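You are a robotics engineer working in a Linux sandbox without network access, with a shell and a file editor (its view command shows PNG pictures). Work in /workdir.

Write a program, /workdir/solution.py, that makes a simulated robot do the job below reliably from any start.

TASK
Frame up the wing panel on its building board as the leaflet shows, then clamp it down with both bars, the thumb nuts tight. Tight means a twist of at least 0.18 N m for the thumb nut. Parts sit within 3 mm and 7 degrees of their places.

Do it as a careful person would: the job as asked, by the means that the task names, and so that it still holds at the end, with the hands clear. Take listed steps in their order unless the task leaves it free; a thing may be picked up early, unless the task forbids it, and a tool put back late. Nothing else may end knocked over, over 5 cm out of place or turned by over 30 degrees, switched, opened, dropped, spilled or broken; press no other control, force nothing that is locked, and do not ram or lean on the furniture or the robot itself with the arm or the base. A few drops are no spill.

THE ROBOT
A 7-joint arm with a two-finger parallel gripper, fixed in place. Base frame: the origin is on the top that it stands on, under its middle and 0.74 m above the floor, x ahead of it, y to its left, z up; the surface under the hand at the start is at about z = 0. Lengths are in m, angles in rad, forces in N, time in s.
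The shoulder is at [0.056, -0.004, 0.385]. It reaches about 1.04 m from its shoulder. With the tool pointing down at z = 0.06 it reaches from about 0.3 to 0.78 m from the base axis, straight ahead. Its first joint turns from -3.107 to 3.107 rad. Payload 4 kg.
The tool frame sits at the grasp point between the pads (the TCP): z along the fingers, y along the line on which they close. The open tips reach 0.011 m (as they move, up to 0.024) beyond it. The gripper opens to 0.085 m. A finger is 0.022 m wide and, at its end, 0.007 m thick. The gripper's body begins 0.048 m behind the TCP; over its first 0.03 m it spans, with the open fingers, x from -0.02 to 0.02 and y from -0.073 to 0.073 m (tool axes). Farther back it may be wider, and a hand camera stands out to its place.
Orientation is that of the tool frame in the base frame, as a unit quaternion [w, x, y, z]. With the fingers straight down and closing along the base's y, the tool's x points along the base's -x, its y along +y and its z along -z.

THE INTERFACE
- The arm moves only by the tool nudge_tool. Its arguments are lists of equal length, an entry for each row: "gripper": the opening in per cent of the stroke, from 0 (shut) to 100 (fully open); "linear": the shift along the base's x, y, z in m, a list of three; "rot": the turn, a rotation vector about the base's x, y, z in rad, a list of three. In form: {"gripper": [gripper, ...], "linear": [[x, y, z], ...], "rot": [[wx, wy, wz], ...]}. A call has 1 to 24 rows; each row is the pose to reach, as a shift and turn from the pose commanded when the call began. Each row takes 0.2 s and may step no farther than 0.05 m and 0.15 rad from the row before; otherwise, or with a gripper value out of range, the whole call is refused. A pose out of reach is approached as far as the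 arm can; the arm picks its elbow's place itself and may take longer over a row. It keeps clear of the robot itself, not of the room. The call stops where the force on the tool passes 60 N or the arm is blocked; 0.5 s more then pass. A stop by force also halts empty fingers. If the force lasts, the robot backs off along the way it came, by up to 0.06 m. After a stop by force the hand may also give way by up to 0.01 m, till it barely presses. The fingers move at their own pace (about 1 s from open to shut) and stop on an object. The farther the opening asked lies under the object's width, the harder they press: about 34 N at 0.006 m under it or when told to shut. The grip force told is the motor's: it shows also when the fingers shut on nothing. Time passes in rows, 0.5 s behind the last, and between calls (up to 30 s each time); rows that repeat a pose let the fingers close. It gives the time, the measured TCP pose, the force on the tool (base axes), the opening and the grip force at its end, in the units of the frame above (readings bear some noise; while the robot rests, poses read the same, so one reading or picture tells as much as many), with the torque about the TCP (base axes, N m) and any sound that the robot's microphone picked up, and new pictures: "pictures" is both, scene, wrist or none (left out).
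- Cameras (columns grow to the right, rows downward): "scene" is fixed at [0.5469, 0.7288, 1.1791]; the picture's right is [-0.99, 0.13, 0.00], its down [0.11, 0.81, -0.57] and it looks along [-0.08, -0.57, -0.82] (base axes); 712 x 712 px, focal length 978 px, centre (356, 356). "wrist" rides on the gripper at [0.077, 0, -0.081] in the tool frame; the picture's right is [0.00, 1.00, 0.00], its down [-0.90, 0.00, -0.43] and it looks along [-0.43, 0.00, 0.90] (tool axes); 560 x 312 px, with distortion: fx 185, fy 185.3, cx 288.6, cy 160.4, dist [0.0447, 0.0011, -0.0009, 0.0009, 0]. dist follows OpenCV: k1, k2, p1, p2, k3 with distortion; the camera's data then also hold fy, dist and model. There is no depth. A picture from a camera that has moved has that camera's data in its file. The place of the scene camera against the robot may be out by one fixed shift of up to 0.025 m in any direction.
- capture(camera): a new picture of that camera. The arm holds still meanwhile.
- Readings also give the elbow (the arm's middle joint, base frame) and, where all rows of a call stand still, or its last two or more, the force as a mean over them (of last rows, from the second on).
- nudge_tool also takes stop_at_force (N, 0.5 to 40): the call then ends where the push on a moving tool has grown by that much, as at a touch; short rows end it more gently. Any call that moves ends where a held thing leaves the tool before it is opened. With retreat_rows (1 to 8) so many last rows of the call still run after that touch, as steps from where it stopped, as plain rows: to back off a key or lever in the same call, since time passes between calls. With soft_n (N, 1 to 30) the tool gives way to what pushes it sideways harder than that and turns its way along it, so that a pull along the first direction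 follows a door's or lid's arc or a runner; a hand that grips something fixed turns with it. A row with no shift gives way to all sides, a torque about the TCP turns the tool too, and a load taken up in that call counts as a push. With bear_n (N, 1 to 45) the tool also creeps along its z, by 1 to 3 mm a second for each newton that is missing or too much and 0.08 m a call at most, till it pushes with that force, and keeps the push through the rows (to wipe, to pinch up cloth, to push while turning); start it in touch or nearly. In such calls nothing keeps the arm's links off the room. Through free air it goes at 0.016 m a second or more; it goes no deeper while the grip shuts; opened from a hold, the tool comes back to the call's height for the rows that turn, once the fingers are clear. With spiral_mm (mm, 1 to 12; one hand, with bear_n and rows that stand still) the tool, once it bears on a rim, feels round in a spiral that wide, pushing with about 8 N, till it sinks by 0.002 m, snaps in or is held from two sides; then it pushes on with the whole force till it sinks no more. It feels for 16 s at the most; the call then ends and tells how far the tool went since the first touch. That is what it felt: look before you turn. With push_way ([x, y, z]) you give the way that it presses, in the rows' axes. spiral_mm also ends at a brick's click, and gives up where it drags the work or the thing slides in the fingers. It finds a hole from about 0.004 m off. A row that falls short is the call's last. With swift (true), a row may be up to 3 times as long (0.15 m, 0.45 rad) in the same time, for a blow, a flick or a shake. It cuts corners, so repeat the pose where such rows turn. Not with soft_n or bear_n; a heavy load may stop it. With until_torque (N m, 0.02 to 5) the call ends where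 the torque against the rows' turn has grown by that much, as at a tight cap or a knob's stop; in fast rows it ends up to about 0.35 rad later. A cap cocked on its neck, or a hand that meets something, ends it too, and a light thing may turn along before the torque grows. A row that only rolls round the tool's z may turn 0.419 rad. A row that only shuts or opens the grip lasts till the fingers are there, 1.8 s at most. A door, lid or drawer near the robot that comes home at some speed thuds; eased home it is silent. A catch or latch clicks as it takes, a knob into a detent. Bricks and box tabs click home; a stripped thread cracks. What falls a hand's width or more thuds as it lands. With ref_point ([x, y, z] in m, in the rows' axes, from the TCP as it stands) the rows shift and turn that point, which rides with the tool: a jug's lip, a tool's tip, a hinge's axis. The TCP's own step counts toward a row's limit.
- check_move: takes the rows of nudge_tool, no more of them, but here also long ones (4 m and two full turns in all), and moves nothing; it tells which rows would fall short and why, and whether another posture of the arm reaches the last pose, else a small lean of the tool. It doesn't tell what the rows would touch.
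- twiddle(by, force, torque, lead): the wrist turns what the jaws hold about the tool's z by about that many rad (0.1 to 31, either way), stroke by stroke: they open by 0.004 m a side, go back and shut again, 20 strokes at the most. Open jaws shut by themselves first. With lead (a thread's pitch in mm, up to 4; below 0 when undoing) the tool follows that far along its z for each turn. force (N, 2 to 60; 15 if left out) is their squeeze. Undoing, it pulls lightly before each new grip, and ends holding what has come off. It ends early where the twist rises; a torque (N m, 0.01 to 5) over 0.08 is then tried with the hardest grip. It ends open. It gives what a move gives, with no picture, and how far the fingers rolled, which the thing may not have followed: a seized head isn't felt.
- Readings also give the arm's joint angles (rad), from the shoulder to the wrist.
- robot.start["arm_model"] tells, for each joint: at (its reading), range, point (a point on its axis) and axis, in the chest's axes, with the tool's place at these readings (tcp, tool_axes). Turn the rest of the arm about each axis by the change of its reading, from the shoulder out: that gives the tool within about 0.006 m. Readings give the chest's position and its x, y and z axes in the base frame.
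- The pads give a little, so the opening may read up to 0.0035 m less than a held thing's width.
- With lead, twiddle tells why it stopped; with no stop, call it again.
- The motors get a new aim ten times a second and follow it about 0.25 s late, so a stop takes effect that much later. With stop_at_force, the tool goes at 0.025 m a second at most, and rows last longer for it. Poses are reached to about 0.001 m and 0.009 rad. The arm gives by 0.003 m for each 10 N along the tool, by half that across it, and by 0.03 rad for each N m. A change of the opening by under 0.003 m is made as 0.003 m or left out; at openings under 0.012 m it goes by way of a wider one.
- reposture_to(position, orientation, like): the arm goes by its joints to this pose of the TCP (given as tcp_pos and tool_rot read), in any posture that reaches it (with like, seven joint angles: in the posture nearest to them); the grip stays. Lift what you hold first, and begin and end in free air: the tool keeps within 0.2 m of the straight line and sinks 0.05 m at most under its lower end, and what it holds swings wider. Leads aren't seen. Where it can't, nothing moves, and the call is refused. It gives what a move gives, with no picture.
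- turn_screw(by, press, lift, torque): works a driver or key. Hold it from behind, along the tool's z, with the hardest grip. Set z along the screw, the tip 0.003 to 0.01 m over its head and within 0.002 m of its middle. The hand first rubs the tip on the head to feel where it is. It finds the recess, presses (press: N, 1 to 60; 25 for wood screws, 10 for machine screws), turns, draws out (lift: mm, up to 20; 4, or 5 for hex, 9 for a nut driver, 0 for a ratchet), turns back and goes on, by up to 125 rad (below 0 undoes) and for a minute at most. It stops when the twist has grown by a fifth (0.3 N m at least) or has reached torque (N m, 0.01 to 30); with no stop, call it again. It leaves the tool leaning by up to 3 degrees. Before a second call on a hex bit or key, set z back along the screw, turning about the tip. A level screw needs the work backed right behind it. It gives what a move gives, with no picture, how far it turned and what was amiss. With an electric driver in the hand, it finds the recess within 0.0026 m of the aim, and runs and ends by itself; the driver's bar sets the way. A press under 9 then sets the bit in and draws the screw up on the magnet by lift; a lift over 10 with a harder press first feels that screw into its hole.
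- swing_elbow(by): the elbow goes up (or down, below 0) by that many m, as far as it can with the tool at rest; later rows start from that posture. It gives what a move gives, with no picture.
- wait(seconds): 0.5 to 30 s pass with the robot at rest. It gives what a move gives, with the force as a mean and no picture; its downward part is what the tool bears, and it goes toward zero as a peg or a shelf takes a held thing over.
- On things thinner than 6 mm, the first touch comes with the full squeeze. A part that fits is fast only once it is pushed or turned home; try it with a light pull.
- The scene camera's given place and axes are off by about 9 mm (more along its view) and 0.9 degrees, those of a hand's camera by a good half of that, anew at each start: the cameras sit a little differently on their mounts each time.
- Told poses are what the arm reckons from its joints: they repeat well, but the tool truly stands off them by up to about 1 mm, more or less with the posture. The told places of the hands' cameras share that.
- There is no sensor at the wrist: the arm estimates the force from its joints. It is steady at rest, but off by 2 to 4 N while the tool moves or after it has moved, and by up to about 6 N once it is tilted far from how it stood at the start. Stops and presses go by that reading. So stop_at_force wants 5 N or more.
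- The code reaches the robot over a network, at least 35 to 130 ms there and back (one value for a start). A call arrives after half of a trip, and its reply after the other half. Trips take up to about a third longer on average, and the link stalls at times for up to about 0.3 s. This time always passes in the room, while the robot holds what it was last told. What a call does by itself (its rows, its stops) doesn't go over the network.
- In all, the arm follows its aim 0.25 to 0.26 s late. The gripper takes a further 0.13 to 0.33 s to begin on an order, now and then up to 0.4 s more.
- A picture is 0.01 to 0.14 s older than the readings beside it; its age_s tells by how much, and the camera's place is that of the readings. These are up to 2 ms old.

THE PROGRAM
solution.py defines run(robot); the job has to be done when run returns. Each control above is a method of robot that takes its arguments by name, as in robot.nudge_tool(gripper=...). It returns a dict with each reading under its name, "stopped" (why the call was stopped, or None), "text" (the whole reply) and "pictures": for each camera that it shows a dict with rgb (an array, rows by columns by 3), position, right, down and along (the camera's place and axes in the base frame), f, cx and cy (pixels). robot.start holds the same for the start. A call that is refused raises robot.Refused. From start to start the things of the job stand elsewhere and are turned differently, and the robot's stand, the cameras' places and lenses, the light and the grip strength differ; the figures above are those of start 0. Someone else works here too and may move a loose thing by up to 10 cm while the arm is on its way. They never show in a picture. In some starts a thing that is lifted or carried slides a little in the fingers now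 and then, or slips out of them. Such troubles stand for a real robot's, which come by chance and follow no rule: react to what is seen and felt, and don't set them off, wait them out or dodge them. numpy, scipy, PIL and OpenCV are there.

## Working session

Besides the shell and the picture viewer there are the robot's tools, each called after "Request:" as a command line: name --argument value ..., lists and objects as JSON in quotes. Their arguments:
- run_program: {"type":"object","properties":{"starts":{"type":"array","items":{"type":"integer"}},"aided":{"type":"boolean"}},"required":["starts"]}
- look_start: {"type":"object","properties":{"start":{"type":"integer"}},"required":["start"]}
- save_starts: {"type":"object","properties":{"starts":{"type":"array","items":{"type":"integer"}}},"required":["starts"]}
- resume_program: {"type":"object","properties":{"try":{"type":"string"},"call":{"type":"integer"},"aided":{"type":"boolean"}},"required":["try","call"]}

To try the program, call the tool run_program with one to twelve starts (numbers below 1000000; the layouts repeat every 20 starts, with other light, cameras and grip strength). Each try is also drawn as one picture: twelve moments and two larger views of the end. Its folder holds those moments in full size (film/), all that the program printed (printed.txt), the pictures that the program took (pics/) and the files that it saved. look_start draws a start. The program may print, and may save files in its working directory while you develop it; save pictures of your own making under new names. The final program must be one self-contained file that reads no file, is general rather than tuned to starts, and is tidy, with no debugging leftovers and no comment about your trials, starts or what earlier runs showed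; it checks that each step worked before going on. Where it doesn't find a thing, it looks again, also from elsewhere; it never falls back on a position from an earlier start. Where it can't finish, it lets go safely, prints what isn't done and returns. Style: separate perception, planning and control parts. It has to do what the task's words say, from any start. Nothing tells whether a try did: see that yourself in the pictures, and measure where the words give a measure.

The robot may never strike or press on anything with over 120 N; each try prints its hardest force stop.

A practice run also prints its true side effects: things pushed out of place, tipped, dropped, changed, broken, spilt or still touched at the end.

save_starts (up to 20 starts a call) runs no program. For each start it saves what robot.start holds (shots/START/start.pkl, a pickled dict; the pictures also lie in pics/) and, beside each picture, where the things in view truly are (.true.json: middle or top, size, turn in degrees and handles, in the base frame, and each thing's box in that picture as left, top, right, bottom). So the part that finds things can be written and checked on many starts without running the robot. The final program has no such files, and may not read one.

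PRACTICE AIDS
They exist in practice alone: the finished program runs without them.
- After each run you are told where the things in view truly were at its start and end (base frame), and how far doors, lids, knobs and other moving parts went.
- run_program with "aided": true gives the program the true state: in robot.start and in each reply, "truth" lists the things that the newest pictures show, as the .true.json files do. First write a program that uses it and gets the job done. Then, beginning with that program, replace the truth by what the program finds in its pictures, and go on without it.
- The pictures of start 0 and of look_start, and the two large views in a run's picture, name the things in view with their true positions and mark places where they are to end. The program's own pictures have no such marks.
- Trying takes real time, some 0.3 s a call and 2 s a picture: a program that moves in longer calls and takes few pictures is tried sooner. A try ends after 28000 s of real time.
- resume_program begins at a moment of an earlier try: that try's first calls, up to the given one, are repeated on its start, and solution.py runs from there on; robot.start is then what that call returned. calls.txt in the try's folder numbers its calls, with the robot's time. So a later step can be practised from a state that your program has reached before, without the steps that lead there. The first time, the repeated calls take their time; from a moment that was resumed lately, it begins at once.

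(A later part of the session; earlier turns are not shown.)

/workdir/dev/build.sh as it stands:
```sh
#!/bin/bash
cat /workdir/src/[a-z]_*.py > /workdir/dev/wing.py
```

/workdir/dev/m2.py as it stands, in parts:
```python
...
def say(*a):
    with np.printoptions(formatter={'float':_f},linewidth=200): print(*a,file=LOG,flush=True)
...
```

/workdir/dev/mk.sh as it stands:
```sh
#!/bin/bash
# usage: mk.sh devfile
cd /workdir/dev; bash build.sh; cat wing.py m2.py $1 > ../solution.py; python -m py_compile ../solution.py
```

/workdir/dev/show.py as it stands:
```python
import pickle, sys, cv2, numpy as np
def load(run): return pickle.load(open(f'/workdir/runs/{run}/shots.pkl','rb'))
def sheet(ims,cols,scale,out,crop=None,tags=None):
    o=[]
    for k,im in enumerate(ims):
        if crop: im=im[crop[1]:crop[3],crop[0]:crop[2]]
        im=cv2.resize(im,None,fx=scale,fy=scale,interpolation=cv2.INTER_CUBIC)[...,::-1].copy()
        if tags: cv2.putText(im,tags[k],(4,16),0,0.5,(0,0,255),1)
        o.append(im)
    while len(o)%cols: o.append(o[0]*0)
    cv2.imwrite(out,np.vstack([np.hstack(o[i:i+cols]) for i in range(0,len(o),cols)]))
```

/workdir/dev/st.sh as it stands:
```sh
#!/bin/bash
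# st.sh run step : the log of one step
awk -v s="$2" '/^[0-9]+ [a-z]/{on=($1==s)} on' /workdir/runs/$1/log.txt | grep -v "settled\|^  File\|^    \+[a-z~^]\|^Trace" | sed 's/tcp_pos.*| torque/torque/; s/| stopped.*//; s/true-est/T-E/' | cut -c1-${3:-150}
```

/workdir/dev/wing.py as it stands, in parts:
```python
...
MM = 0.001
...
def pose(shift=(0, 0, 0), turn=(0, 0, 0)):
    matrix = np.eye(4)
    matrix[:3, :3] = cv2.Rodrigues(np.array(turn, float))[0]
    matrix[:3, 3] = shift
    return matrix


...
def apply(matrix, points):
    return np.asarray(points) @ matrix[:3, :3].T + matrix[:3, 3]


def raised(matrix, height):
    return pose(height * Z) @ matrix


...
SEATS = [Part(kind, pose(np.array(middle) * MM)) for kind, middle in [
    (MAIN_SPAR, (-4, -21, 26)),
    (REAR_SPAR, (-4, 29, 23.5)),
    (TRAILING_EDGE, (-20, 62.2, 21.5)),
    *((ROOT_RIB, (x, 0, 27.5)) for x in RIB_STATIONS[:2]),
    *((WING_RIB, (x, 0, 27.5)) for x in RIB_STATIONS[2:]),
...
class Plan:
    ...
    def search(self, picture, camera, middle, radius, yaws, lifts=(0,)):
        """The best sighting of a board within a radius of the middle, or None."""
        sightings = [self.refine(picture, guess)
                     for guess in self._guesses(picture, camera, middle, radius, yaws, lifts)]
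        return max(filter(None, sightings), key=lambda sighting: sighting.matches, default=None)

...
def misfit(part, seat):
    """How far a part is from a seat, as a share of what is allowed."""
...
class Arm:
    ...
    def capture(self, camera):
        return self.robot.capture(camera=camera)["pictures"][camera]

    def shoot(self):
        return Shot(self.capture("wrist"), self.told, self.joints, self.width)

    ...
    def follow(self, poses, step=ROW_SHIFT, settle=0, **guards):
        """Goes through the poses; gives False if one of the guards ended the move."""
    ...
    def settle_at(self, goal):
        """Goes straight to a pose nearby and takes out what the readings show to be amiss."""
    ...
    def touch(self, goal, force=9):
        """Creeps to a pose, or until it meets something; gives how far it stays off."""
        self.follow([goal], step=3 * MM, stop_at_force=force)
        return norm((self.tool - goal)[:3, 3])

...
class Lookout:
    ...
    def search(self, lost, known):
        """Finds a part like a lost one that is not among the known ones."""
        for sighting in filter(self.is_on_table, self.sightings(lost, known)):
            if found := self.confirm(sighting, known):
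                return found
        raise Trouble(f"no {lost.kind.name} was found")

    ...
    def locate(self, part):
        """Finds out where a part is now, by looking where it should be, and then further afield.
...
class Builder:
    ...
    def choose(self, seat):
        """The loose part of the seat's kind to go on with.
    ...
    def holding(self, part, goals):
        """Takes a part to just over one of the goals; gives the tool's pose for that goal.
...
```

```bash
cd /workdir/dev; for n in 23 25; do echo == $n; ./st.sh 033_start$n 15 170 | grep -v "settled\|CLEARING"; done;  echo == 20; ./st.sh 033_start20 15 170 | grep -v "settled\|CLEARING" | head -120
```

```text
== 23
15 tip block call 163 t 265.2
   grasp [271.5 169.0 16.6] [-0.0 23.8 24.4 90.1 -5.0 -0.0 48.1 0.0]
   fit take_aim #54 1.00 91 [0.1 -0.3 0.0 -0.0 0.0 -0.2] T-E [0.3 0.4 0.4] yaw 0.0 tilt 0.0
   touch [-0.5 -0.4 -0.1] [-0.2 -0.4 0.6]  call 168
   shut 36.1
   held #55 [0.3 0.2 -0.0 0.0 0.0 -0.5] T-E [0.2 0.4 0.2] yaw -0.5 tilt 0.0
   SABOTAGE [-3.3 -2.9 0.0]
   touch [0.8 1.1 2.3] [0.9 -1.3 3.1]  call 175
   fit locate #58 0.64 109 [165.7 1.2 25.4 -0.0 0.0 -0.4] stance 0 T-E [0.1 -0.1 0.6] yaw 0.4 tilt 1.0
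   fit locate #68 0.41 43 [154.3 -5.0 25.7 0.0 0.0 -0.2] stance 0 T-E [11.5 6.1 0.3] yaw 0.2 tilt 1.0
 GAVEUP Trouble('no tip block was found')
== 25
15 tip block call 166 t 267.2
   grasp [279.4 170.8 16.9] [-0.0 22.0 23.6 90.3 -0.0 -0.0 48.1 0.0]
   fit take_aim #54 0.98 89 [0.1 0.1 0.0 -0.0 0.0 -0.1] T-E [0.6 -0.6 0.1] yaw -0.2 tilt 0.0
   touch [0.3 -0.2 -0.6] [1.4 0.9 -0.6]  call 170
   shut 35.9
   held #55 [0.5 -1.0 0.0 -0.0 0.0 -0.7] T-E [0.2 1.0 0.5] yaw 0.4 tilt 1.0
   SABOTAGE [6.2 3.0 0.0]
   touch [0.3 -0.1 -0.5] [1.1 1.2 0.8]  call 176
   fit locate #58 0.93 173 [187.6 6.8 30.1 -0.1 18.7 0.1] stance 0 T-E [1.2 0.2 -0.1] yaw -0.1 tilt 20.0
   misfit 12.6 x [8.2 3.4 3.1 -0.1 18.7 0.1] | seat T-E [9.4 3.5 3.0] yaw 0.0 tilt 20.0
   grasp [187.6 6.8 30.1] [-0.0 22.8 18.0 90.5 -2.6 18.6 48.1 0.0]
   fit take_aim #59 0.94 32 [0.2 0.1 0.0 -0.0 0.0 0.1] T-E [1.0 0.1 -0.1] yaw -0.2 tilt 20.0
   touch [-0.1 0.1 -0.1] [1.1 1.4 0.9]  call 187
   shut 35.9
   touch [0.0 0.1 8.2] [0.9 1.8 0.4] stop call 191
   shut 35.9
   WAY stand_up
   fit locate #62 0.97 264 [474.7 109.7 5.3 -0.0 0.0 -121.6] stance 0 T-E [0.6 -0.2 -0.3] yaw -0.4 tilt 0.0
   misfit 419.4 x [295.3 106.3 -21.7 -0.0 0.0 -121.6] | seat T-E [295.8 106.1 -22.0] yaw 58.0 tilt 0.0
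   grasp [474.7 109.7 5.3] [-0.0 22.0 23.6 -31.6 0.0 0.0 48.1 0.0]
   fit take_aim #63 1.00 91 [-0.1 0.1 -0.0 0.0 0.0 -0.1] T-E [0.5 -0.3 -0.3] yaw -0.3 tilt 0.0
   touch [-0.2 -0.3 -0.0] [1.0 1.3 0.9]  call 207
   shut 35.9
   held #64 [0.3 -0.8 0.0 -0.0 0.0 -0.7] T-E [0.5 0.5 -0.1] yaw -0.2 tilt 0.0
   FORCED NONE
   touch [-0.5 -0.1 8.0] [1.5 1.1 -1.2] stop call 214
   shut 35.9
   DROPPED the part has tilted in the fingers call 218
   fit locate #67 0.98 267 [474.4 108.5 5.4 -0.0 0.0 -122.3] stance 0 T-E [0.2 0.3 -0.4] yaw 0.3 tilt 0.0
   misfit 418.5 x [295.0 105.1 -21.6 -0.0 0.0 -122.3] | seat T-E [295.1 105.4 -22.0] yaw 58.0 tilt 0.0
   grasp [474.4 108.5 5.4] [-0.0 22.0 23.6 -32.3 0.0 0.0 48.1 0.0]
   fit take_aim #68 1.00 91 [-0.6 0.2 -0.1 0.0 0.0 -0.0] T-E [-0.4 -0.1 -0.3] yaw 0.3 tilt 0.0
   touch [-0.2 0.1 -0.7] [0.4 2.4 -0.6]  call 230
   shut 35.9
   held #69 [0.8 -0.1 0.0 -0.0 0.0 -0.7] T-E [0.4 -0.6 -0.7] yaw 0.3 tilt 0.0
   touch [0.0 0.3 0.3] [0.3 1.1 3.1]  call 237
   fit locate #72 0.89 138 [180.1 3.8 32.3 -0.2 19.7 -0.9] stance 0 T-E [0.3 0.3 -0.3] yaw -0.0 tilt 21.0
   misfit 8.4 x [0.7 0.4 5.3 -0.2 19.7 -0.9] | seat T-E [1.0 0.7 5.0] yaw -1.0 tilt 21.0
   grasp [180.1 3.8 32.3] [-0.0 22.9 24.0 89.5 -2.6 19.7 48.1 0.0]
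   fit take_aim #73 0.98 47 [0.4 -0.4 0.0 -0.0 0.0 0.1] T-E [-0.1 0.7 -0.2] yaw -0.1 tilt 21.0
   touch [-0.3 0.2 -0.3] [1.2 1.4 -0.1]  call 248
   shut 35.9
   held #74 [0.2 0.1 0.0 -0.0 0.0 -0.6] T-E [0.6 0.1 0.2] yaw 0.1 tilt 1.0
   touch [0.0 0.1 -0.3] [1.5 2.1 -0.8]  call 254
   fit locate #77 0.98 123 [179.1 3.3 26.6 -0.0 -0.0 0.6] stance 0 T-E [0.5 0.1 0.4] yaw -0.6 tilt 0.0
   misfit 1.0 x [-0.3 -0.1 -0.4 -0.0 -0.0 0.6] | seat T-E [0.2 -0.0 0.0] yaw 0.0 tilt 0.0
   HOME
   grasp [179.4 3.4 27.0] [-0.0 46.0 23.6 90.0 -0.0 3.0 44.1 49.0]
   fit take_aim #78 1.00 36 [-0.6 0.3 -0.0 -0.0 0.0 0.4] T-E [0.8 -0.3 0.0] yaw -0.4 tilt 0.0
   touch [-0.2 -0.8 -0.1] [1.6 1.4 -0.7]  call 265
   shut 30.4
   DROPPED the fingers did not shut on the part call 269
   WAY stand_up
 GAVEUP Setback('the fingers did not shut on the part')
== 20
15 tip block call 166 t 255.7
   grasp [262.4 170.4 16.4] [-0.0 22.9 24.0 90.1 -2.5 -0.0 48.1 0.0]
   fit take_aim #54 0.98 89 [0.2 -0.4 0.0 -0.0 0.0 -0.1] T-E [-0.9 0.2 0.5] yaw -0.0 tilt 0.0
   touch [0.5 0.7 0.9] [2.1 0.1 2.3]  call 170
   shut 35.9
   held #55 [0.3 -0.7 0.0 -0.0 0.0 -0.9] T-E [-0.7 1.2 0.0] yaw -0.1 tilt 1.0
   FORCED NONE
   touch [0.7 0.6 8.4] [1.2 -1.5 1.8] stop call 175
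   ! nudge_tool stopped in row 2: the held thing left the tool; the commanded pose is now the measured one 
   DROPPED the part slipped out of the fingers call 177
   shut 0.0
   ! nudge_tool stopped in row 1: the held thing left the tool; the commanded pose is now the measured one 
   DROPPED the part slipped out of the fingers call 179
   shut 0.0
   fit locate #58 0.98 237 [257.5 171.5 16.1 -0.0 -0.0 -1.2] stance 0 T-E [-0.1 0.2 0.9] yaw 0.2 tilt 0.0
   misfit 247.5 x [78.1 168.1 -10.9 -0.0 -0.0 -1.2] | seat T-E [78.0 168.3 -10.0] yaw -1.0 tilt 0.0
   grasp [257.5 171.5 16.1] [-0.0 22.9 24.0 88.8 -2.5 0.1 48.1 0.0]
   fit take_aim #59 1.00 91 [-0.2 0.0 0.0 -0.0 0.0 -0.1] T-E [0.1 0.2 0.8] yaw 0.3 tilt 0.0
   touch [-0.0 0.9 -1.1] [1.4 -1.1 -2.4]  call 192
   shut 35.9
   held #60 [0.3 -1.0 0.0 -0.0 0.0 -0.3] T-E [-0.7 1.8 1.3] yaw 0.3 tilt 0.0
   SABOTAGE [6.0 3.5 0.0]
   touch [0.0 -0.7 -0.1] [2.3 1.0 0.6]  call 199
   fit locate #63 0.91 173 [187.4 7.8 29.8 -0.1 18.8 -0.5] stance 0 T-E [-0.7 -0.1 0.2] yaw 0.5 tilt 20.0
   misfit 12.7 x [8.0 4.4 2.8 -0.1 18.8 -0.5] | seat T-E [7.3 4.2 3.0] yaw 0.0 tilt 20.0
   grasp [187.4 7.8 29.8] [-0.0 22.0 23.6 89.5 -0.0 18.8 48.1 10.0]
   fit take_aim #64 0.89 50 [-0.2 -0.3 0.0 0.0 -0.0 0.1] T-E [-0.5 0.2 0.1] yaw 0.4 tilt 20.0
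   touch [-0.1 -0.0 -0.3] [0.2 -2.3 -0.5]  call 213
   shut 36.5
   touch [-0.3 1.0 7.4] [1.4 -0.7 0.0] stop call 217
   shut 35.9
   WAY stand_up
   fit locate #67 0.95 258 [-225.1 -169.7 4.8 0.0 0.0 -6.9] stance 0 T-E [-0.4 -0.2 0.2] yaw -0.1 tilt 0.0
   misfit 587.4 x [-404.5 -173.1 -22.2 0.0 0.0 -6.9] | seat T-E [-404.9 -173.2 -22.0] yaw -7.0 tilt 0.0
   grasp [-225.1 -169.7 4.8] [-0.0 22.9 24.0 83.1 -2.5 0.3 48.1 0.0]
   fit take_aim #68 0.81 74 [0.1 0.0 0.0 -0.0 0.0 0.0] T-E [-0.6 -0.2 0.1] yaw -0.1 tilt 0.0
   touch [0.8 -0.4 0.3] [0.2 -0.7 0.4]  call 232
   shut 36.5
   held #69 [-0.1 -0.2 0.0 -0.0 -0.0 -0.8] T-E [-0.7 0.8 -0.4] yaw -0.0 tilt 1.0
   touch [-0.4 -0.3 0.4] [1.3 2.2 0.7]  call 242
   fit locate #72 0.87 147 [181.4 4.4 32.2 0.3 15.5 0.4] stance 0 T-E [-1.1 -0.3 -0.2] yaw -0.4 tilt 20.0
   misfit 7.5 x [2.0 1.0 5.2 0.3 15.5 0.4] | seat T-E [1.0 0.7 5.0] yaw 0.0 tilt 20.0
   grasp [181.4 4.4 32.2] [-0.0 22.9 24.0 90.7 -2.3 15.5 48.1 0.0]
   fit take_aim #73 0.93 42 [-0.2 -0.7 0.1 -0.0 0.0 -0.3] T-E [-0.8 0.4 -0.3] yaw -0.1 tilt 20.0
   touch [-0.3 -0.5 0.4] [1.9 -2.1 0.0]  call 253
   ! nudge_tool stopped in row 2: the held thing left the tool; the commanded pose is now the measured one 
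   DROPPED the part slipped out of the fingers call 254
   shut 0.0
   fit locate #76 0.81 127 [186.5 2.1 29.0 -0.0 0.0 -2.9] stance 0 T-E [-0.5 0.6 -0.0] yaw -0.1 tilt 15.0
   misfit 10.2 x [7.1 -1.3 2.0 -0.0 0.0 -2.9] | seat T-E [6.6 -0.7 2.0] yaw -3.0 tilt 15.0
   grasp [186.5 2.1 29.0] [-0.0 22.9 24.0 87.1 -2.5 0.1 44.1 0.0]
   fit take_aim #77 0.91 50 [-0.0 -0.1 -0.0 0.0 0.0 -0.0] T-E [-0.5 0.7 0.0] yaw -0.1 tilt 15.0
   touch [-0.7 -0.7 0.1] [1.9 -0.1 1.1]  call 268
   shut 0.0
   DROPPED the fingers did not shut on the part call 272
   fit locate #80 0.29 58 [187.8 -10.2 33.2 5.3 -27.1 -5.5] stance 0 T-E [25.8 10.8 -18.2] yaw 6.2 tilt 36.0
   fit locate #86 0.96 123 [214.2 1.2 14.5 -0.9 35.7 -1.1] stance 0 T-E [-0.6 -0.6 0.5] yaw 0.5 tilt 36.0
   SEARCH [214.2 1.2 14.5 -0.9 35.7 -1.1]
   misfit 49.4 x [34.8 -2.2 -12.5 -0.9 35.7 -1.1] | seat T-E [34.2 -2.8 -12.0] yaw -1.0 tilt 36.0
   grasp [214.2 1.2 14.5] [-0.0 46.0 23.6 89.0 -0.7 26.7 44.1 55.0]
   fit take_aim #87 0.88 61 [0.1 -0.6 0.0 0.0 0.0 -0.2] T-E [-0.7 -0.0 0.5] yaw 0.8 tilt 36.0
   touch [0.7 0.3 1.4] [-0.2 -4.2 6.4]  call 298
   shut 7.3
   DROPPED the fingers did not shut on the part call 301
   WAY stand_up
   fit locate #90 0.96 185 [214.5 -0.7 15.1 -2.6 34.0 -8.8] stance 0 T-E [-0.9 -0.2 -0.1] yaw -0.2 tilt 34.0
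   misfit 49.7 x [35.1 -4.1 -11.9 -2.6 34.0 -8.8] | seat T-E [34.2 -4.2 -12.0] yaw -11.0 tilt 34.0
   grasp [214.5 -0.7 15.1] [-0.0 -19.9 25.6 85.3 -16.0 32.7 48.1 45.0]
   fit take_aim #91 0.91 64 [-0.3 -0.8 -0.1 0.1 0.0 -0.1] T-E [-0.5 0.6 -0.3] yaw -0.1 tilt 34.0
   touch [-0.2 -0.0 -1.1] [4.3 -2.6 1.1]  call 314
   shut 36.5
   touch [0.1 0.0 7.7] [0.8 -0.4 1.1] stop call 318
   shut 35.9
   WAY stand_up
   ! reposture_to None 
   fit locate #94 0.87 238 [-225.5 -168.7 4.7 -0.0 0.0 -5.2] stance 0 T-E [-0.0 0.3 0.3] yaw 0.2 tilt 0.0
   misfit 587.4 x [-404.9 -172.1 -22.3 -0.0 0.0 -5.2] | seat T-E [-404.9 -171.8 -22.0] yaw -5.0 tilt 0.0
   grasp [-225.5 -168.7 4.7] [-0.0 22.9 24.0 84.8 -2.5 0.2 48.1 0.0]
   fit take_aim #95 1.00 91 [0.1 0.2 0.0 -0.0 0.0 0.0] T-E [-0.1 0.0 0.2] yaw 0.1 tilt 0.0
   touch [-0.2 0.4 -0.3] [0.5 -0.8 2.4]  call 334
   shut 35.9
   held #96 [-0.3 0.1 -0.0 0.0 -0.0 -0.6] T-E [-0.6 -0.2 -0.3] yaw 0.1 tilt 0.0
   touch [0.4 0.0 0.2] [1.4 0.4 1.8]  call 344
   fit locate #99 0.91 129 [178.8 2.1 29.8 4.5 0.0 -1.5] stance 0 T-E [-0.6 -0.1 0.2] yaw 0.5 tilt 6.0
   misfit 7.4 x [-0.6 -1.3 2.8 4.5 0.0 -1.5] | seat T-E [-1.2 -1.4 3.0] yaw -1.0 tilt 6.0
   grasp [178.8 2.1 29.8] [-0.0 35.8 24.4 88.5 -0.5 0.1 48.1 12.0]
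   fit take_aim #100 1.00 33 [0.1 0.2 -0.0 0.0 0.0 0.2] T-E [-0.6 -0.3 0.2] yaw 0.3 tilt 6.0
   touch [-0.3 0.4 0.3] [1.6 -0.3 1.3]  call 356
   shut 0.0
   DROPPED the fingers did not shut on the part call 360
   fit locate #103 0.92 166 [192.2 -0.3 27.5 -1.2 13.9 -9.7] stance 0 T-E [-0.6 0.1 0.5] yaw 0.0 tilt 15.0
   misfit 22.5 x [12.8 -3.7 0.5 -1.2 13.9 -9.7] | seat T-E [12.3 -3.5 1.0] yaw -10.0 tilt 15.0
   grasp [192.2 -0.3 27.5] [-0.0 22.9 24.0 80.6 -2.5 14.4 48.1 10.0]
   fit take_aim #104 0.94 50 [0.4 -0.2 0.0 0.0 0.0 -0.1] T-E [-0.9 0.3 0.6] yaw 0.1 tilt 15.0
   touch [-0.5 0.7 -0.2] [2.2 -1.2 0.6]  call 372
   shut 35.9
   touch [-0.5 0.1 7.9] [1.9 -1.6 0.6] stop call 376
   shut 35.9
   WAY stand_up
   fit locate #107 0.69 188 [-225.3 -169.7 4.6 -0.0 0.0 -7.4] stance 0 T-E [-0.2 -0.2 0.4] yaw 0.4 tilt 0.0
   misfit 587.7 x [-404.7 -173.1 -22.4 -0.0 0.0 -7.4] | seat T-E [-404.9 -173.2 -22.0] yaw -7.0 tilt 0.0
   grasp [-225.3 -169.7 4.6] [-0.0 22.9 24.0 82.6 -2.5 0.3 48.1 0.0]
   fit take_aim #108 0.81 74 [0.1 -0.4 0.0 -0.0 0.0 0.0] T-E [-0.2 0.3 0.4] yaw 0.4 tilt 0.0
   touch [0.4 -0.5 0.3] [3.2 -1.4 0.6]  call 390
   shut 36.5
   held #109 [0.0 -0.0 0.0 -0.0 0.0 -0.7] T-E [0.0 0.5 0.6] yaw -0.3 tilt 0.0
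   touch [0.3 0.3 0.2] [1.6 -0.8 2.1]  call 398
   fit locate #112 0.90 120 [179.2 3.7 31.4 -0.7 16.0 -0.5] stance 0 T-E [-0.2 0.4 0.6] yaw -0.4 tilt 17.0
   misfit 6.9 x [-0.2 0.3 4.4 -0.7 16.0 -0.5] | seat T-E [-0.5 0.7 5.0] yaw -1.0 tilt 17.0
   grasp [179.2 3.7 31.4] [-0.0 22.9 24.0 89.9 -3.2 16.0 48.1 0.0]
   fit take_aim #113 0.98 44 [0.3 -0.3 0.0 -0.0 0.0 0.0] T-E [-0.5 0.6 0.6] yaw -0.4 tilt 17.0
   touch [0.6 1.1 -0.0] [3.1 -3.2 0.5]  call 409
   shut 35.9
   held #114 [0.3 -0.3 0.0 -0.0 0.0 -0.6] T-E [-0.5 0.2 0.3] yaw -0.4 tilt 1.0
   touch [0.6 0.9 -0.5] [1.1 -0.8 0.3]  call 415
   fit locate #117 0.96 150 [181.7 4.7 30.6 -0.1 13.8 0.6] stance 0 T-E [-0.6 0.1 0.4] yaw 0.4 tilt 16.0
   misfit 6.0 x [2.3 1.3 3.6 -0.1 13.8 0.6] | seat T-E [1.7 1.4 4.0] yaw 1.0 tilt 16.0
   grasp [181.7 4.7 30.6] [-0.0 22.9 24.0 90.9 -2.7 13.7 48.1 0.0]
   fit take_aim #118 0.93 41 [0.3 -0.2 0.0 -0.0 0.0 -0.0] T-E [-0.9 0.3 0.4] yaw 0.5 tilt 16.0
   touch [0.0 -0.2 -0.5] [1.3 -1.4 -0.3]  call 428
```

```bash
cd /workdir/dev; cat t70.py; python t70.py 2>&1 | tail -90 | cut -c1-190
```

```text
import glob,re
for f in sorted(glob.glob('/workdir/runs/0[23]*/log.txt')):
    if int(f.split('/')[3][:3])<22: continue
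    on=False; out=[]; 
    for l in open(f):
        m=re.match(r'(\d+) [a-z]',l)
        if m: on=m.group(1)=='15'
        if not on: continue
        if l.startswith('   misfit'): out.append('M'+re.search(r'\[[^\]]*\]',l).group(0))
        elif l.startswith('   shut'): out.append('s'+l.split()[1])
        elif l.startswith('   held'): out.append('h'+' '.join(re.search(r'\[([^\]]*)\]',l).group(1).split()[i] for i in (0,1,5)))
        elif 'DROPPED' in l: out.append('!'+l.split()[2][:4]+l.split()[3][:4])
        elif 'SABO' in l.upper(): out.append('SAB')
        elif 'WAY' in l: out.append(l.split()[1])
    if sum(o[0]=='M' for o in out)>1: print(f.split('/')[3],*out[:14])
022_start12 s36.0 SAB !call1276 M[76.3 60.8 -8.4 8.0 0.5 8.1] s36.0 h0.4 -0.6 -0.5 M[-0.1 1.0 -0.3 -0.0 -0.0 -0.6]
022_start16 s36.0 h-0.4 0.6 -0.7 M[-1.1 -3.4 5.3 -1.5 21.6 6.5] s0.0 !fingdid M[1.3 -5.7 4.1 0.3 17.9 10.1] !slipout s0.0 M[-6.2 -6.6 0.2 0.1 28.7 0.3] s36.0 h0.1 -0.7 -0.0 M[-0.6 0.9 1.6 0.
029_start21 s36.0 h0.2 -0.4 -0.4 M[2.3 -0.2 5.1 0.1 16.6 0.3] s36.4 h0.2 -0.4 -0.6 M[-0.1 0.5 -0.3 -0.0 -0.0 0.9]
029_start44 s35.9 h0.6 -0.3 -0.0 M[-0.1 0.0 5.3 -3.7 15.1 -2.2] s35.9 h0.3 -0.4 -0.2 M[1.7 0.6 4.9 0.2 18.5 -0.5] s36.5 h0.3 -0.2 -0.6 M[-0.1 0.0 -0.2 -0.0 0.0 0.2]
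029_start45 s36.0 SAB !call495 M[112.3 171.1 -11.8 0.8 16.2 4.6] s36.4 h0.2 -0.4 -0.5 M[1.5 0.6 5.0 0.4 18.1 -0.3] s36.0 h0.2 0.3 -0.2 M[-0.1 0.5 -0.1 -0.0 -0.0 0.9]
029_start48 !partslip s0.0 M[72.5 168.8 -10.3 0.0 0.0 -0.4] s0.0 !fingdid M[52.0 172.3 -13.4 6.0 -0.8 -14.5] s0.0 !fingdid M[40.4 172.4 -14.3 2.3 -10.9 -18.9] s36.8 h-0.0 0.7 0.9 M[0.2 0.7 -
029_start49 s36.0 SAB !call454 M[73.1 170.2 -10.0 -0.0 0.0 39.9] s36.0 h0.2 -0.1 -0.2 M[0.2 0.9 -0.3 -0.0 -0.0 0.0]
029_start52 s35.9 SAB !partslip s0.0 M[82.3 178.9 -10.2 -0.0 -0.0 7.1] s35.9 h0.0 0.8 0.0 M[-0.4 0.8 -0.1 -0.0 -0.0 -0.8]
032_start100 s36.0 h0.1 10.0 1.0 M[3.7 -8.4 4.3 0.2 19.7 0.5] s0.0 !fingdid M[-5.6 -7.9 3.6 -0.9 28.4 4.3] s0.0 !fingdid M[-17.5 -8.9 5.5 -0.1 19.2 -0.0] s0.0 !fingdid M[-31.5 -11.0 6.4 -1.9
032_start102 s35.9 h0.2 0.5 0.2 M[0.9 -1.6 4.9 0.2 19.4 -1.8] s36.4 h0.0 0.3 0.2 M[0.2 1.1 -0.3 0.0 0.0 0.2]
032_start104 s35.9 h0.1 -0.9 -0.7 M[1.9 1.6 5.3 0.1 17.7 0.5] s36.4 h0.1 -0.4 -0.8 M[1.0 1.3 4.9 0.0 18.5 -0.2] s36.4 h0.4 0.4 -0.8 M[-0.2 0.2 -0.5 0.0 -0.0 -0.1]
032_start107 !partslip s0.0 M[65.3 167.1 -10.2 -0.0 -0.0 2.0] !partslip M[52.2 168.7 -8.0 -0.3 -71.2 0.2] !fingmet tumble M[52.1 168.9 -8.0 -0.3 -71.1 0.1] s9.9 tumble M[267.5 144.8 -21.9 -0
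032_start108 s36.4 h-0.1 1.1 1.0 M[2.4 -1.4 5.0 0.1 16.6 -0.7] s36.0 h-0.1 0.8 1.0 M[0.0 0.2 -0.1 -0.0 0.0 0.2]
033_start20 s35.9 h0.3 -0.7 -0.9 !partslip s0.0 !partslip s0.0 M[78.1 168.1 -10.9 -0.0 -0.0 -1.2] s35.9 h0.3 -1.0 -0.3 SAB M[8.0 4.4 2.8 -0.1 18.8 -0.5] s36.5 s35.9 stand_up
033_start25 s35.9 h0.5 -1.0 -0.7 SAB M[8.2 3.4 3.1 -0.1 18.7 0.1] s35.9 s35.9 stand_up M[295.3 106.3 -21.7 -0.0 0.0 -121.6] s35.9 h0.3 -0.8 -0.7 s35.9 !parthas M[295.0 105.1 -21.6 -0.0 0.0 -
033_start28 !partslip s0.0 M[78.7 168.3 -10.2 -0.0 0.0 -2.3] s36.0 h0.3 -0.5 -0.4 s36.0 !parthas M[79.6 168.0 -10.1 -0.0 -0.0 -3.1] !partslip s0.0 M[67.4 170.4 -10.0 -0.0 0.0 -7.8] s36.0 h-0
```

```bash
cd /workdir/dev; grep -H "^15 tip" ../runs/032_*/log.txt; cat > d9.py <<'EOF'
NUM=int(re.search(r'start(\d+)',os.getcwd()).group(1)); RUN=int(re.search(r'(\d+)_start',os.getcwd()).group(1))
RESUME={NUM:('032',15,15)}
def spars(B):
    B.arm.capture('scene'); t=STATE['cap']['truth']; t=t['things'] if isinstance(t,dict) else t
    out=[]
    for n in ('main spar','rear spar','wing tip block'):
        for x in t:
            if x['name']==n: out.append('%s t%s'%(apply(inv(STATE['TB']),x['centre'])*1000,x['tilt']))
    return ' '.join(out)
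def DEV(B,first):
    a=B.arm; seat=SEATS[15]; part=B.choose(seat); say('before',spars(B))
    with B.holding(part,[raised(seat.pose,7*MM)]) as tool:
        a.settle_at(raised(tool,0.024))
        offs=[(0,0)]+[(u,0) for u in (0.5,-0.5,1,-1,1.5,-1.5,2,-2)]+[(0,v) for v in (0.5,-0.5,1,-1,1.5,-1.5,2,-2)]+[(0,0)]
        for u,v in offs:
            at=pose((u*MM,v*MM,0))@tool
            a.follow([raised(at,4*MM)],step=8*MM,settle=2); a.follow([raised(at,-1.3*MM)],step=1.5*MM,settle=2)
            say('OFF',u,v,(a.tool-tool)[:3,3]*1000,spars(B)); SHOTS.append((15,('wrist',*a.shoot()),None,[]))
            a.follow([raised(at,4*MM)],step=3*MM)
        a.follow([raised(tool,0.024)]); say('after',spars(B))
        a.touch(raised(tool,-0.5*MM))
    B.lookout.locate(part); misfit(part,seat)
EOF
bash mk.sh d9.py
```

```text
../runs/032_start100/log.txt:15 tip block call 384 t 547.0
../runs/032_start101/log.txt:15 tip block call 405 t 573.6
../runs/032_start102/log.txt:15 tip block call 366 t 539.9
../runs/032_start103/log.txt:15 tip block call 368 t 527.3
../runs/032_start104/log.txt:15 tip block call 376 t 521.0
../runs/032_start105/log.txt:15 tip block call 446 t 653.7
../runs/032_start106/log.txt:15 tip block call 386 t 553.5
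../runs/032_start107/log.txt:15 tip block call 419 t 579.1
../runs/032_start108/log.txt:15 tip block call 379 t 529.9
../runs/032_start109/log.txt:15 tip block call 397 t 539.5
../runs/032_start113/log.txt:15 tip block call 374 t 535.4
../runs/032_start117/log.txt:15 tip block call 371 t 509.0
```

Request:
resume_program --try "032_start102" --call 366 --aided true

```text
start 102: the program ran to its end; ended at 650 s after 113 calls; force stops 0; side effects: none; picture: runs/034_start102/film.png
truly, at the start (base frame, m): leading edge strip middle [0.567, -0.015, 0.017], turned -135.0 degrees; main spar middle [0.572, -0.043, 0.02], turned -135.0 degrees; rear spar middle [0.583, -0.063, 0.018], turned -135.0 degrees; top stringer middle [0.614, -0.063, 0.016], turned -135.0 degrees; trailing edge strip middle [0.636, -0.084, 0.016], turned -135.0 degrees; root rib middle [0.698, 0.285, 0.018], turned -135.0 degrees; root rib middle [0.66, 0.247, 0.018], turned -135.0 degrees; wing rib middle [0.717, 0.304, 0.018], turned -135.0 degrees; wing rib middle [0.679, 0.266, 0.018], turned -135.0 degrees; wing rib middle [0.641, 0.228, 0.018], turned -135.0 degrees; wing rib middle [0.296, -0.117, 0.018], turned -135.0 degrees; wing rib middle [0.277, -0.137, 0.018], turned -135.0 degrees; wing rib middle [0.258, -0.156, 0.018], turned -135.0 degrees; wing rib middle [0.239, -0.175, 0.018], turned -135.0 degrees; wing rib middle [0.219, -0.194, 0.018], turned -135.0 degrees; wing tip block middle [0.388, -0.224, 0.017], turned -139.0 degrees
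truly, at the end (base frame, m): leading edge strip middle [0.423, 0.129, 0.023], turned -135.0 degrees; main spar middle [0.435, 0.094, 0.026], turned -135.0 degrees; rear spar middle [0.47, 0.059, 0.024], turned -135.0 degrees; top stringer middle [0.461, 0.091, 0.033], turned -135.0 degrees; trailing edge strip middle [0.505, 0.047, 0.022], turned -135.0 degrees; root rib middle [0.553, 0.182, 0.028], turned -135.0 degrees; root rib middle [0.579, 0.209, 0.028], turned -135.0 degrees; wing rib middle [0.337, -0.033, 0.028], turned -135.0 degrees; wing rib middle [0.499, 0.128, 0.028], turned -135.0 degrees; wing rib middle [0.526, 0.155, 0.028], turned -135.0 degrees; wing rib middle [0.472, 0.101, 0.028], turned -135.0 degrees; wing rib middle [0.445, 0.074, 0.028], turned -135.0 degrees; wing rib middle [0.418, 0.048, 0.028], turned -135.0 degrees; wing rib middle [0.391, 0.021, 0.028], turned -135.0 degrees; wing rib middle [0.364, -0.006, 0.028], turned -135.0 degrees; wing tip block middle [0.322, -0.052, 0.027], turned -134.0 degrees
```

```bash
cd /workdir/dev; cat ../runs/034_start102/log.txt | grep -v settled | cut -c1-200
```

```text
before [-4.1 -20.6 25.3] t0 [-4.0 28.9 23.3] t0 [254.1 171.0 16.3] t0
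   grasp [254.4 170.8 16.8] [-0.0 22.0 23.6 85.9 -0.0 -0.0 48.1 0.0]
   fit take_aim #27 0.97 88 [0.2 0.2 0.0 -0.0 0.0 -0.0] true-est [-0.6 -0.0 -0.5] yaw 0.1 tilt 0.0
   touch [0.2 -0.3 -1.0] [0.8 -1.2 2.2]  call 8
   shut 35.9
   held #28 [0.4 -0.4 0.0 0.0 0.0 0.0] true-est [0.6 -0.5 -0.3] yaw -0.9 tilt 0.0
OFF 0 0 [-0.5 0.1 -1.1] [-4.8 -19.9 32.3] t4 [-4.0 28.9 23.3] t0 [178.4 3.4 33.3] t2
OFF 0.5 0 [-0.1 -0.3 -1.0] [-3.3 -19.9 32.3] t4 [-4.0 28.9 23.3] t0 [179.8 3.4 33.3] t2
OFF -0.5 0 [-0.8 -0.0 -1.0] [-3.3 -19.9 32.3] t5 [-4.0 28.9 23.3] t0 [178.4 3.4 33.3] t3
OFF 1 0 [0.6 -0.1 -1.4] [-3.3 -19.9 32.3] t5 [-4.0 28.9 25.3] t1 [179.8 3.4 33.3] t3
OFF -1 0 [-0.8 0.4 -1.4] [-3.3 -19.9 32.3] t4 [-4.0 28.9 25.3] t1 [178.4 3.4 33.3] t3
OFF 1.5 0 [1.7 0.1 -1.7] [-3.3 -21.3 25.3] t3 [-4.0 28.9 25.3] t3 [181.2 3.4 32.3] t3
OFF -1.5 0 [-1.4 0.3 -1.2] [-3.3 -19.9 32.3] t5 [-4.0 28.9 25.3] t1 [177.7 4.1 33.3] t3
OFF 2 0 [1.9 0.2 -1.2] [-3.3 -21.3 25.3] t1 [-4.0 28.9 25.3] t1 [181.2 3.4 33.3] t3
OFF -2 0 [-2.4 -0.1 -1.3] [-4.8 -19.9 32.3] t4 [-4.0 30.3 25.3] t2 [177.0 3.4 33.3] t3
OFF 0 0.5 [0.0 0.3 -0.9] [-3.3 -19.9 32.3] t4 [-4.0 28.9 24.3] t1 [179.8 3.4 33.3] t3
OFF 0 -0.5 [0.3 -0.3 -1.0] [-3.3 -19.9 32.3] t4 [-4.0 28.9 23.3] t0 [179.1 2.7 33.3] t3
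OFF 0 1 [-0.2 0.6 -1.4] [-4.1 -20.6 32.3] t4 [-4.0 30.3 25.3] t1 [179.1 4.1 33.3] t3
OFF 0 -1 [0.1 -1.1 -1.1] [-4.1 -19.2 32.3] t5 [-4.0 28.9 23.3] t0 [179.1 2.7 33.3] t3
OFF 0 1.5 [-0.4 1.6 -1.2] [-4.8 -19.9 32.3] t5 [-4.0 28.9 24.3] t1 [178.4 4.8 33.3] t3
OFF 0 -1.5 [-0.2 -1.3 -1.1] [-4.1 -19.2 32.3] t5 [-4.0 28.9 25.3] t1 [178.4 2.0 33.3] t3
OFF 0 2 [0.1 1.9 -1.1] [-4.8 -19.9 31.3] t5 [-4.0 28.9 24.3] t1 [179.1 5.5 33.3] t3
OFF 0 -2 [0.4 -1.5 -1.4] [-3.3 -19.9 32.3] t5 [-4.0 28.9 25.3] t2 [179.1 1.3 33.3] t3
OFF 0 0 [0.2 0.3 -1.5] [-4.1 -19.2 32.3] t5 [-4.0 28.9 25.3] t1 [179.1 4.1 33.3] t3
after [-4.1 -20.6 25.3] t0 [-4.0 28.9 23.3] t0 [179.1 4.1 58.3] t3
   touch [0.4 0.4 -0.2] [0.8 -0.9 2.7]  call 106
   fit locate #67 0.97 109 [179.5 2.5 26.8 -0.0 -0.0 0.9] stance 0 true-est [-0.4 0.2 -0.5] yaw 0.1 tilt 0.0
   misfit 1.3 x [0.1 -0.9 -0.2 -0.0 -0.0 0.9] | seat true-est [-0.3 -0.7 -0.7] yaw 1.0 tilt 0.0
```

```bash
cd /workdir/dev; ls -la --time-style=full-iso ../runs/034_start102/ | head -20; ls -la --time-style=full-iso ../solution.py; ls ../runs/034_start102/pics | head -20; cat t75.py
```

```text
total 26952
drwxr-xr-x   4 agent agent     4096 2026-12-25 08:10:24.851996049 +0000 .
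drwxr-xr-x 164 agent agent     4096 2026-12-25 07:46:04.895942688 +0000 ..
-rw-r--r--   1 agent agent    10404 1970-01-01 00:00:00.000000000 +0000 calls.txt
drwxr-xr-x   2 agent agent     4096 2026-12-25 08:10:24.831996048 +0000 film
-rw-r--r--   1 agent agent  1123668 1970-01-01 00:00:00.000000000 +0000 film.png
-rw-r--r--   1 agent agent     2336 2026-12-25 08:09:34.543994210 +0000 log.txt
drwxr-xr-x   2 agent agent     4096 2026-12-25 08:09:34.435783374 +0000 pics
-rw-r--r--   1 agent agent        0 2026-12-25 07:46:05.438804747 +0000 printed.txt
-rw-r--r--   1 agent agent 26308484 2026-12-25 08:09:34.563994211 +0000 shots.pkl
-rw-r--r--   1 agent agent   115811 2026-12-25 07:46:04.903028089 +0000 solution.py
-rw-r--r--   1 agent agent     8900 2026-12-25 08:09:34.567994211 +0000 stateend.pkl
-rw-r--r-- 1 agent agent 115811 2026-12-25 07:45:02.419940405 +0000 ../solution.py
409_wrist.json
409_wrist.png
410_scene.json
410_scene.png
413_wrist.json
413_wrist.png
420_wrist.json
420_wrist.png
425_scene.json
425_scene.png
426_wrist.json
426_wrist.png
430_scene.json
430_scene.png
431_wrist.json
431_wrist.png
435_scene.json
435_scene.png
436_wrist.json
436_wrist.png
from rv import *
import sys
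out=[]
for spec in sys.argv[1:]:
    n,i,x,y,z=spec.split(':'); R=Run(n.replace('_','_start')); v=R.view(int(i)); c=v.project(np.array([x,y,z],float)*MM)[0]
    im=cv2.copyMakeBorder(v.picture['rgb'],100,100,100,100,0); c=(c+100).astype(int)
    im=cv2.resize(im[c[1]-40:c[1]+40,c[0]-40:c[0]+40],None,fx=4,fy=4,interpolation=cv2.INTER_CUBIC); cv2.putText(im,n+':'+i,(2,12),0,0.45,(255,0,0)); out.append(im)
while len(out)%5: out.append(out[0]*0)
cv2.imwrite('../v/a.png',np.vstack([np.hstack(out[k:k+5]) for k in range(0,len(out),5)])[...,::-1])
```

```bash
cd /workdir/dev; cat rv.py; python - <<'EOF'
import cv2,numpy as np
ims=[cv2.imread('/workdir/runs/034_start102/pics/%s'%n) for n in ('420_wrist.png','426_wrist.png')]
cv2.imwrite('/workdir/v/a.png',np.vstack([cv2.resize(i,None,fx=2.5,fy=2.5,interpolation=cv2.INTER_CUBIC) for i in ims]))
EOF
```

```text
# load a run of the real program
import pickle,cv2,numpy as np,os
from wing import *
from show import sheet
np.set_printoptions(precision=2,suppress=True,linewidth=200)
K={s.kind.name:s.kind for s in SEATS}
class Run:
    def __init__(s,name):
        s.name=name; d=s.state=pickle.load(open(f'/workdir/runs/{name}/stateend.pkl','rb'))
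        s.chain=Chain(d['start']); s.cal=Calibration(s.chain,None); s.cal.__dict__.update(d['cal']); s.TB=d['TB']
        s.S=pickle.load(open(f'/workdir/runs/{name}/shots.pkl','rb')); s._v={}
        if isinstance(s.cal.white,dict): s.cal.white=s.cal.white['wrist']
        s.space=Workspace(s.chain,s.cal.board,d['leaflet'])
        s.space.plates,s.space.rails=racks_under([Part(K[n],p) for n,p in d.get('home') or next(x[3] for x in s.S if x[3])])
    def view(s,i):
        if i not in s._v: s._v[i]=View(Shot(*s.S[i][1][1:]),s.cal)
        return s._v[i]
    def parts(s,i): return [Part(K[n],p) for n,p in s.S[i][3]]
    def truth(s,i):
        t=s.S[i][2]; t=t['things'] if isinstance(t,dict) else t
        return [(x['name'],apply(inv(s.TB),x['centre'])*1000,x['yaw']-np.degrees(heading_of(s.TB[:3,0])),x['tilt']) for x in t]
def tw(m):
    t=twist_of(m); return np.r_[t[:3]*1000,np.degrees(t[3:])]
def overlay(view,part,others,scale=3,reach=2.5,centre=None,size=None,paint=False):
    im=view.picture['rgb']
    if paint: im=np.dstack([np.clip(view.paints[part.kind.paint]*600+60,0,255).astype(np.uint8)]*3)
    im=cv2.resize(im,None,fx=scale,fy=scale,interpolation=cv2.INTER_CUBIC).copy()
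    o=Outline(view,part,Surroundings(others,part.kind.paint))
    if len(o.points):
        pl,sh,_=o.measure(part.pose,reach); px=view.project(apply(part.pose,o.points))[0]
        out=unit(view.project(apply(part.pose,o.points+0.2*MM*o.outward))[0]-px)
        for p,d,s_,n in zip(px,pl,sh,out):
            a=((p+0.5)*scale-0.5); b=((p+d*n+0.5)*scale-0.5)
            cv2.circle(im,tuple(np.int32(a*8)),10,(0,200,0) if s_ else (255,0,255),-1,cv2.LINE_AA,3)
            if s_: cv2.line(im,tuple(np.int32(a*8)),tuple(np.int32(b*8)),(255,0,0),1,cv2.LINE_AA,3)
    if centre is not None:
        c=(view.project(np.array(centre))[0]*scale).astype(int); w,h=size
        im=cv2.copyMakeBorder(im,h,h,w,w,0)[np.clip(c[1],0,im.shape[0])+h//2:,np.clip(c[0],0,im.shape[1])+w//2:][:h,:w]
    return im
```

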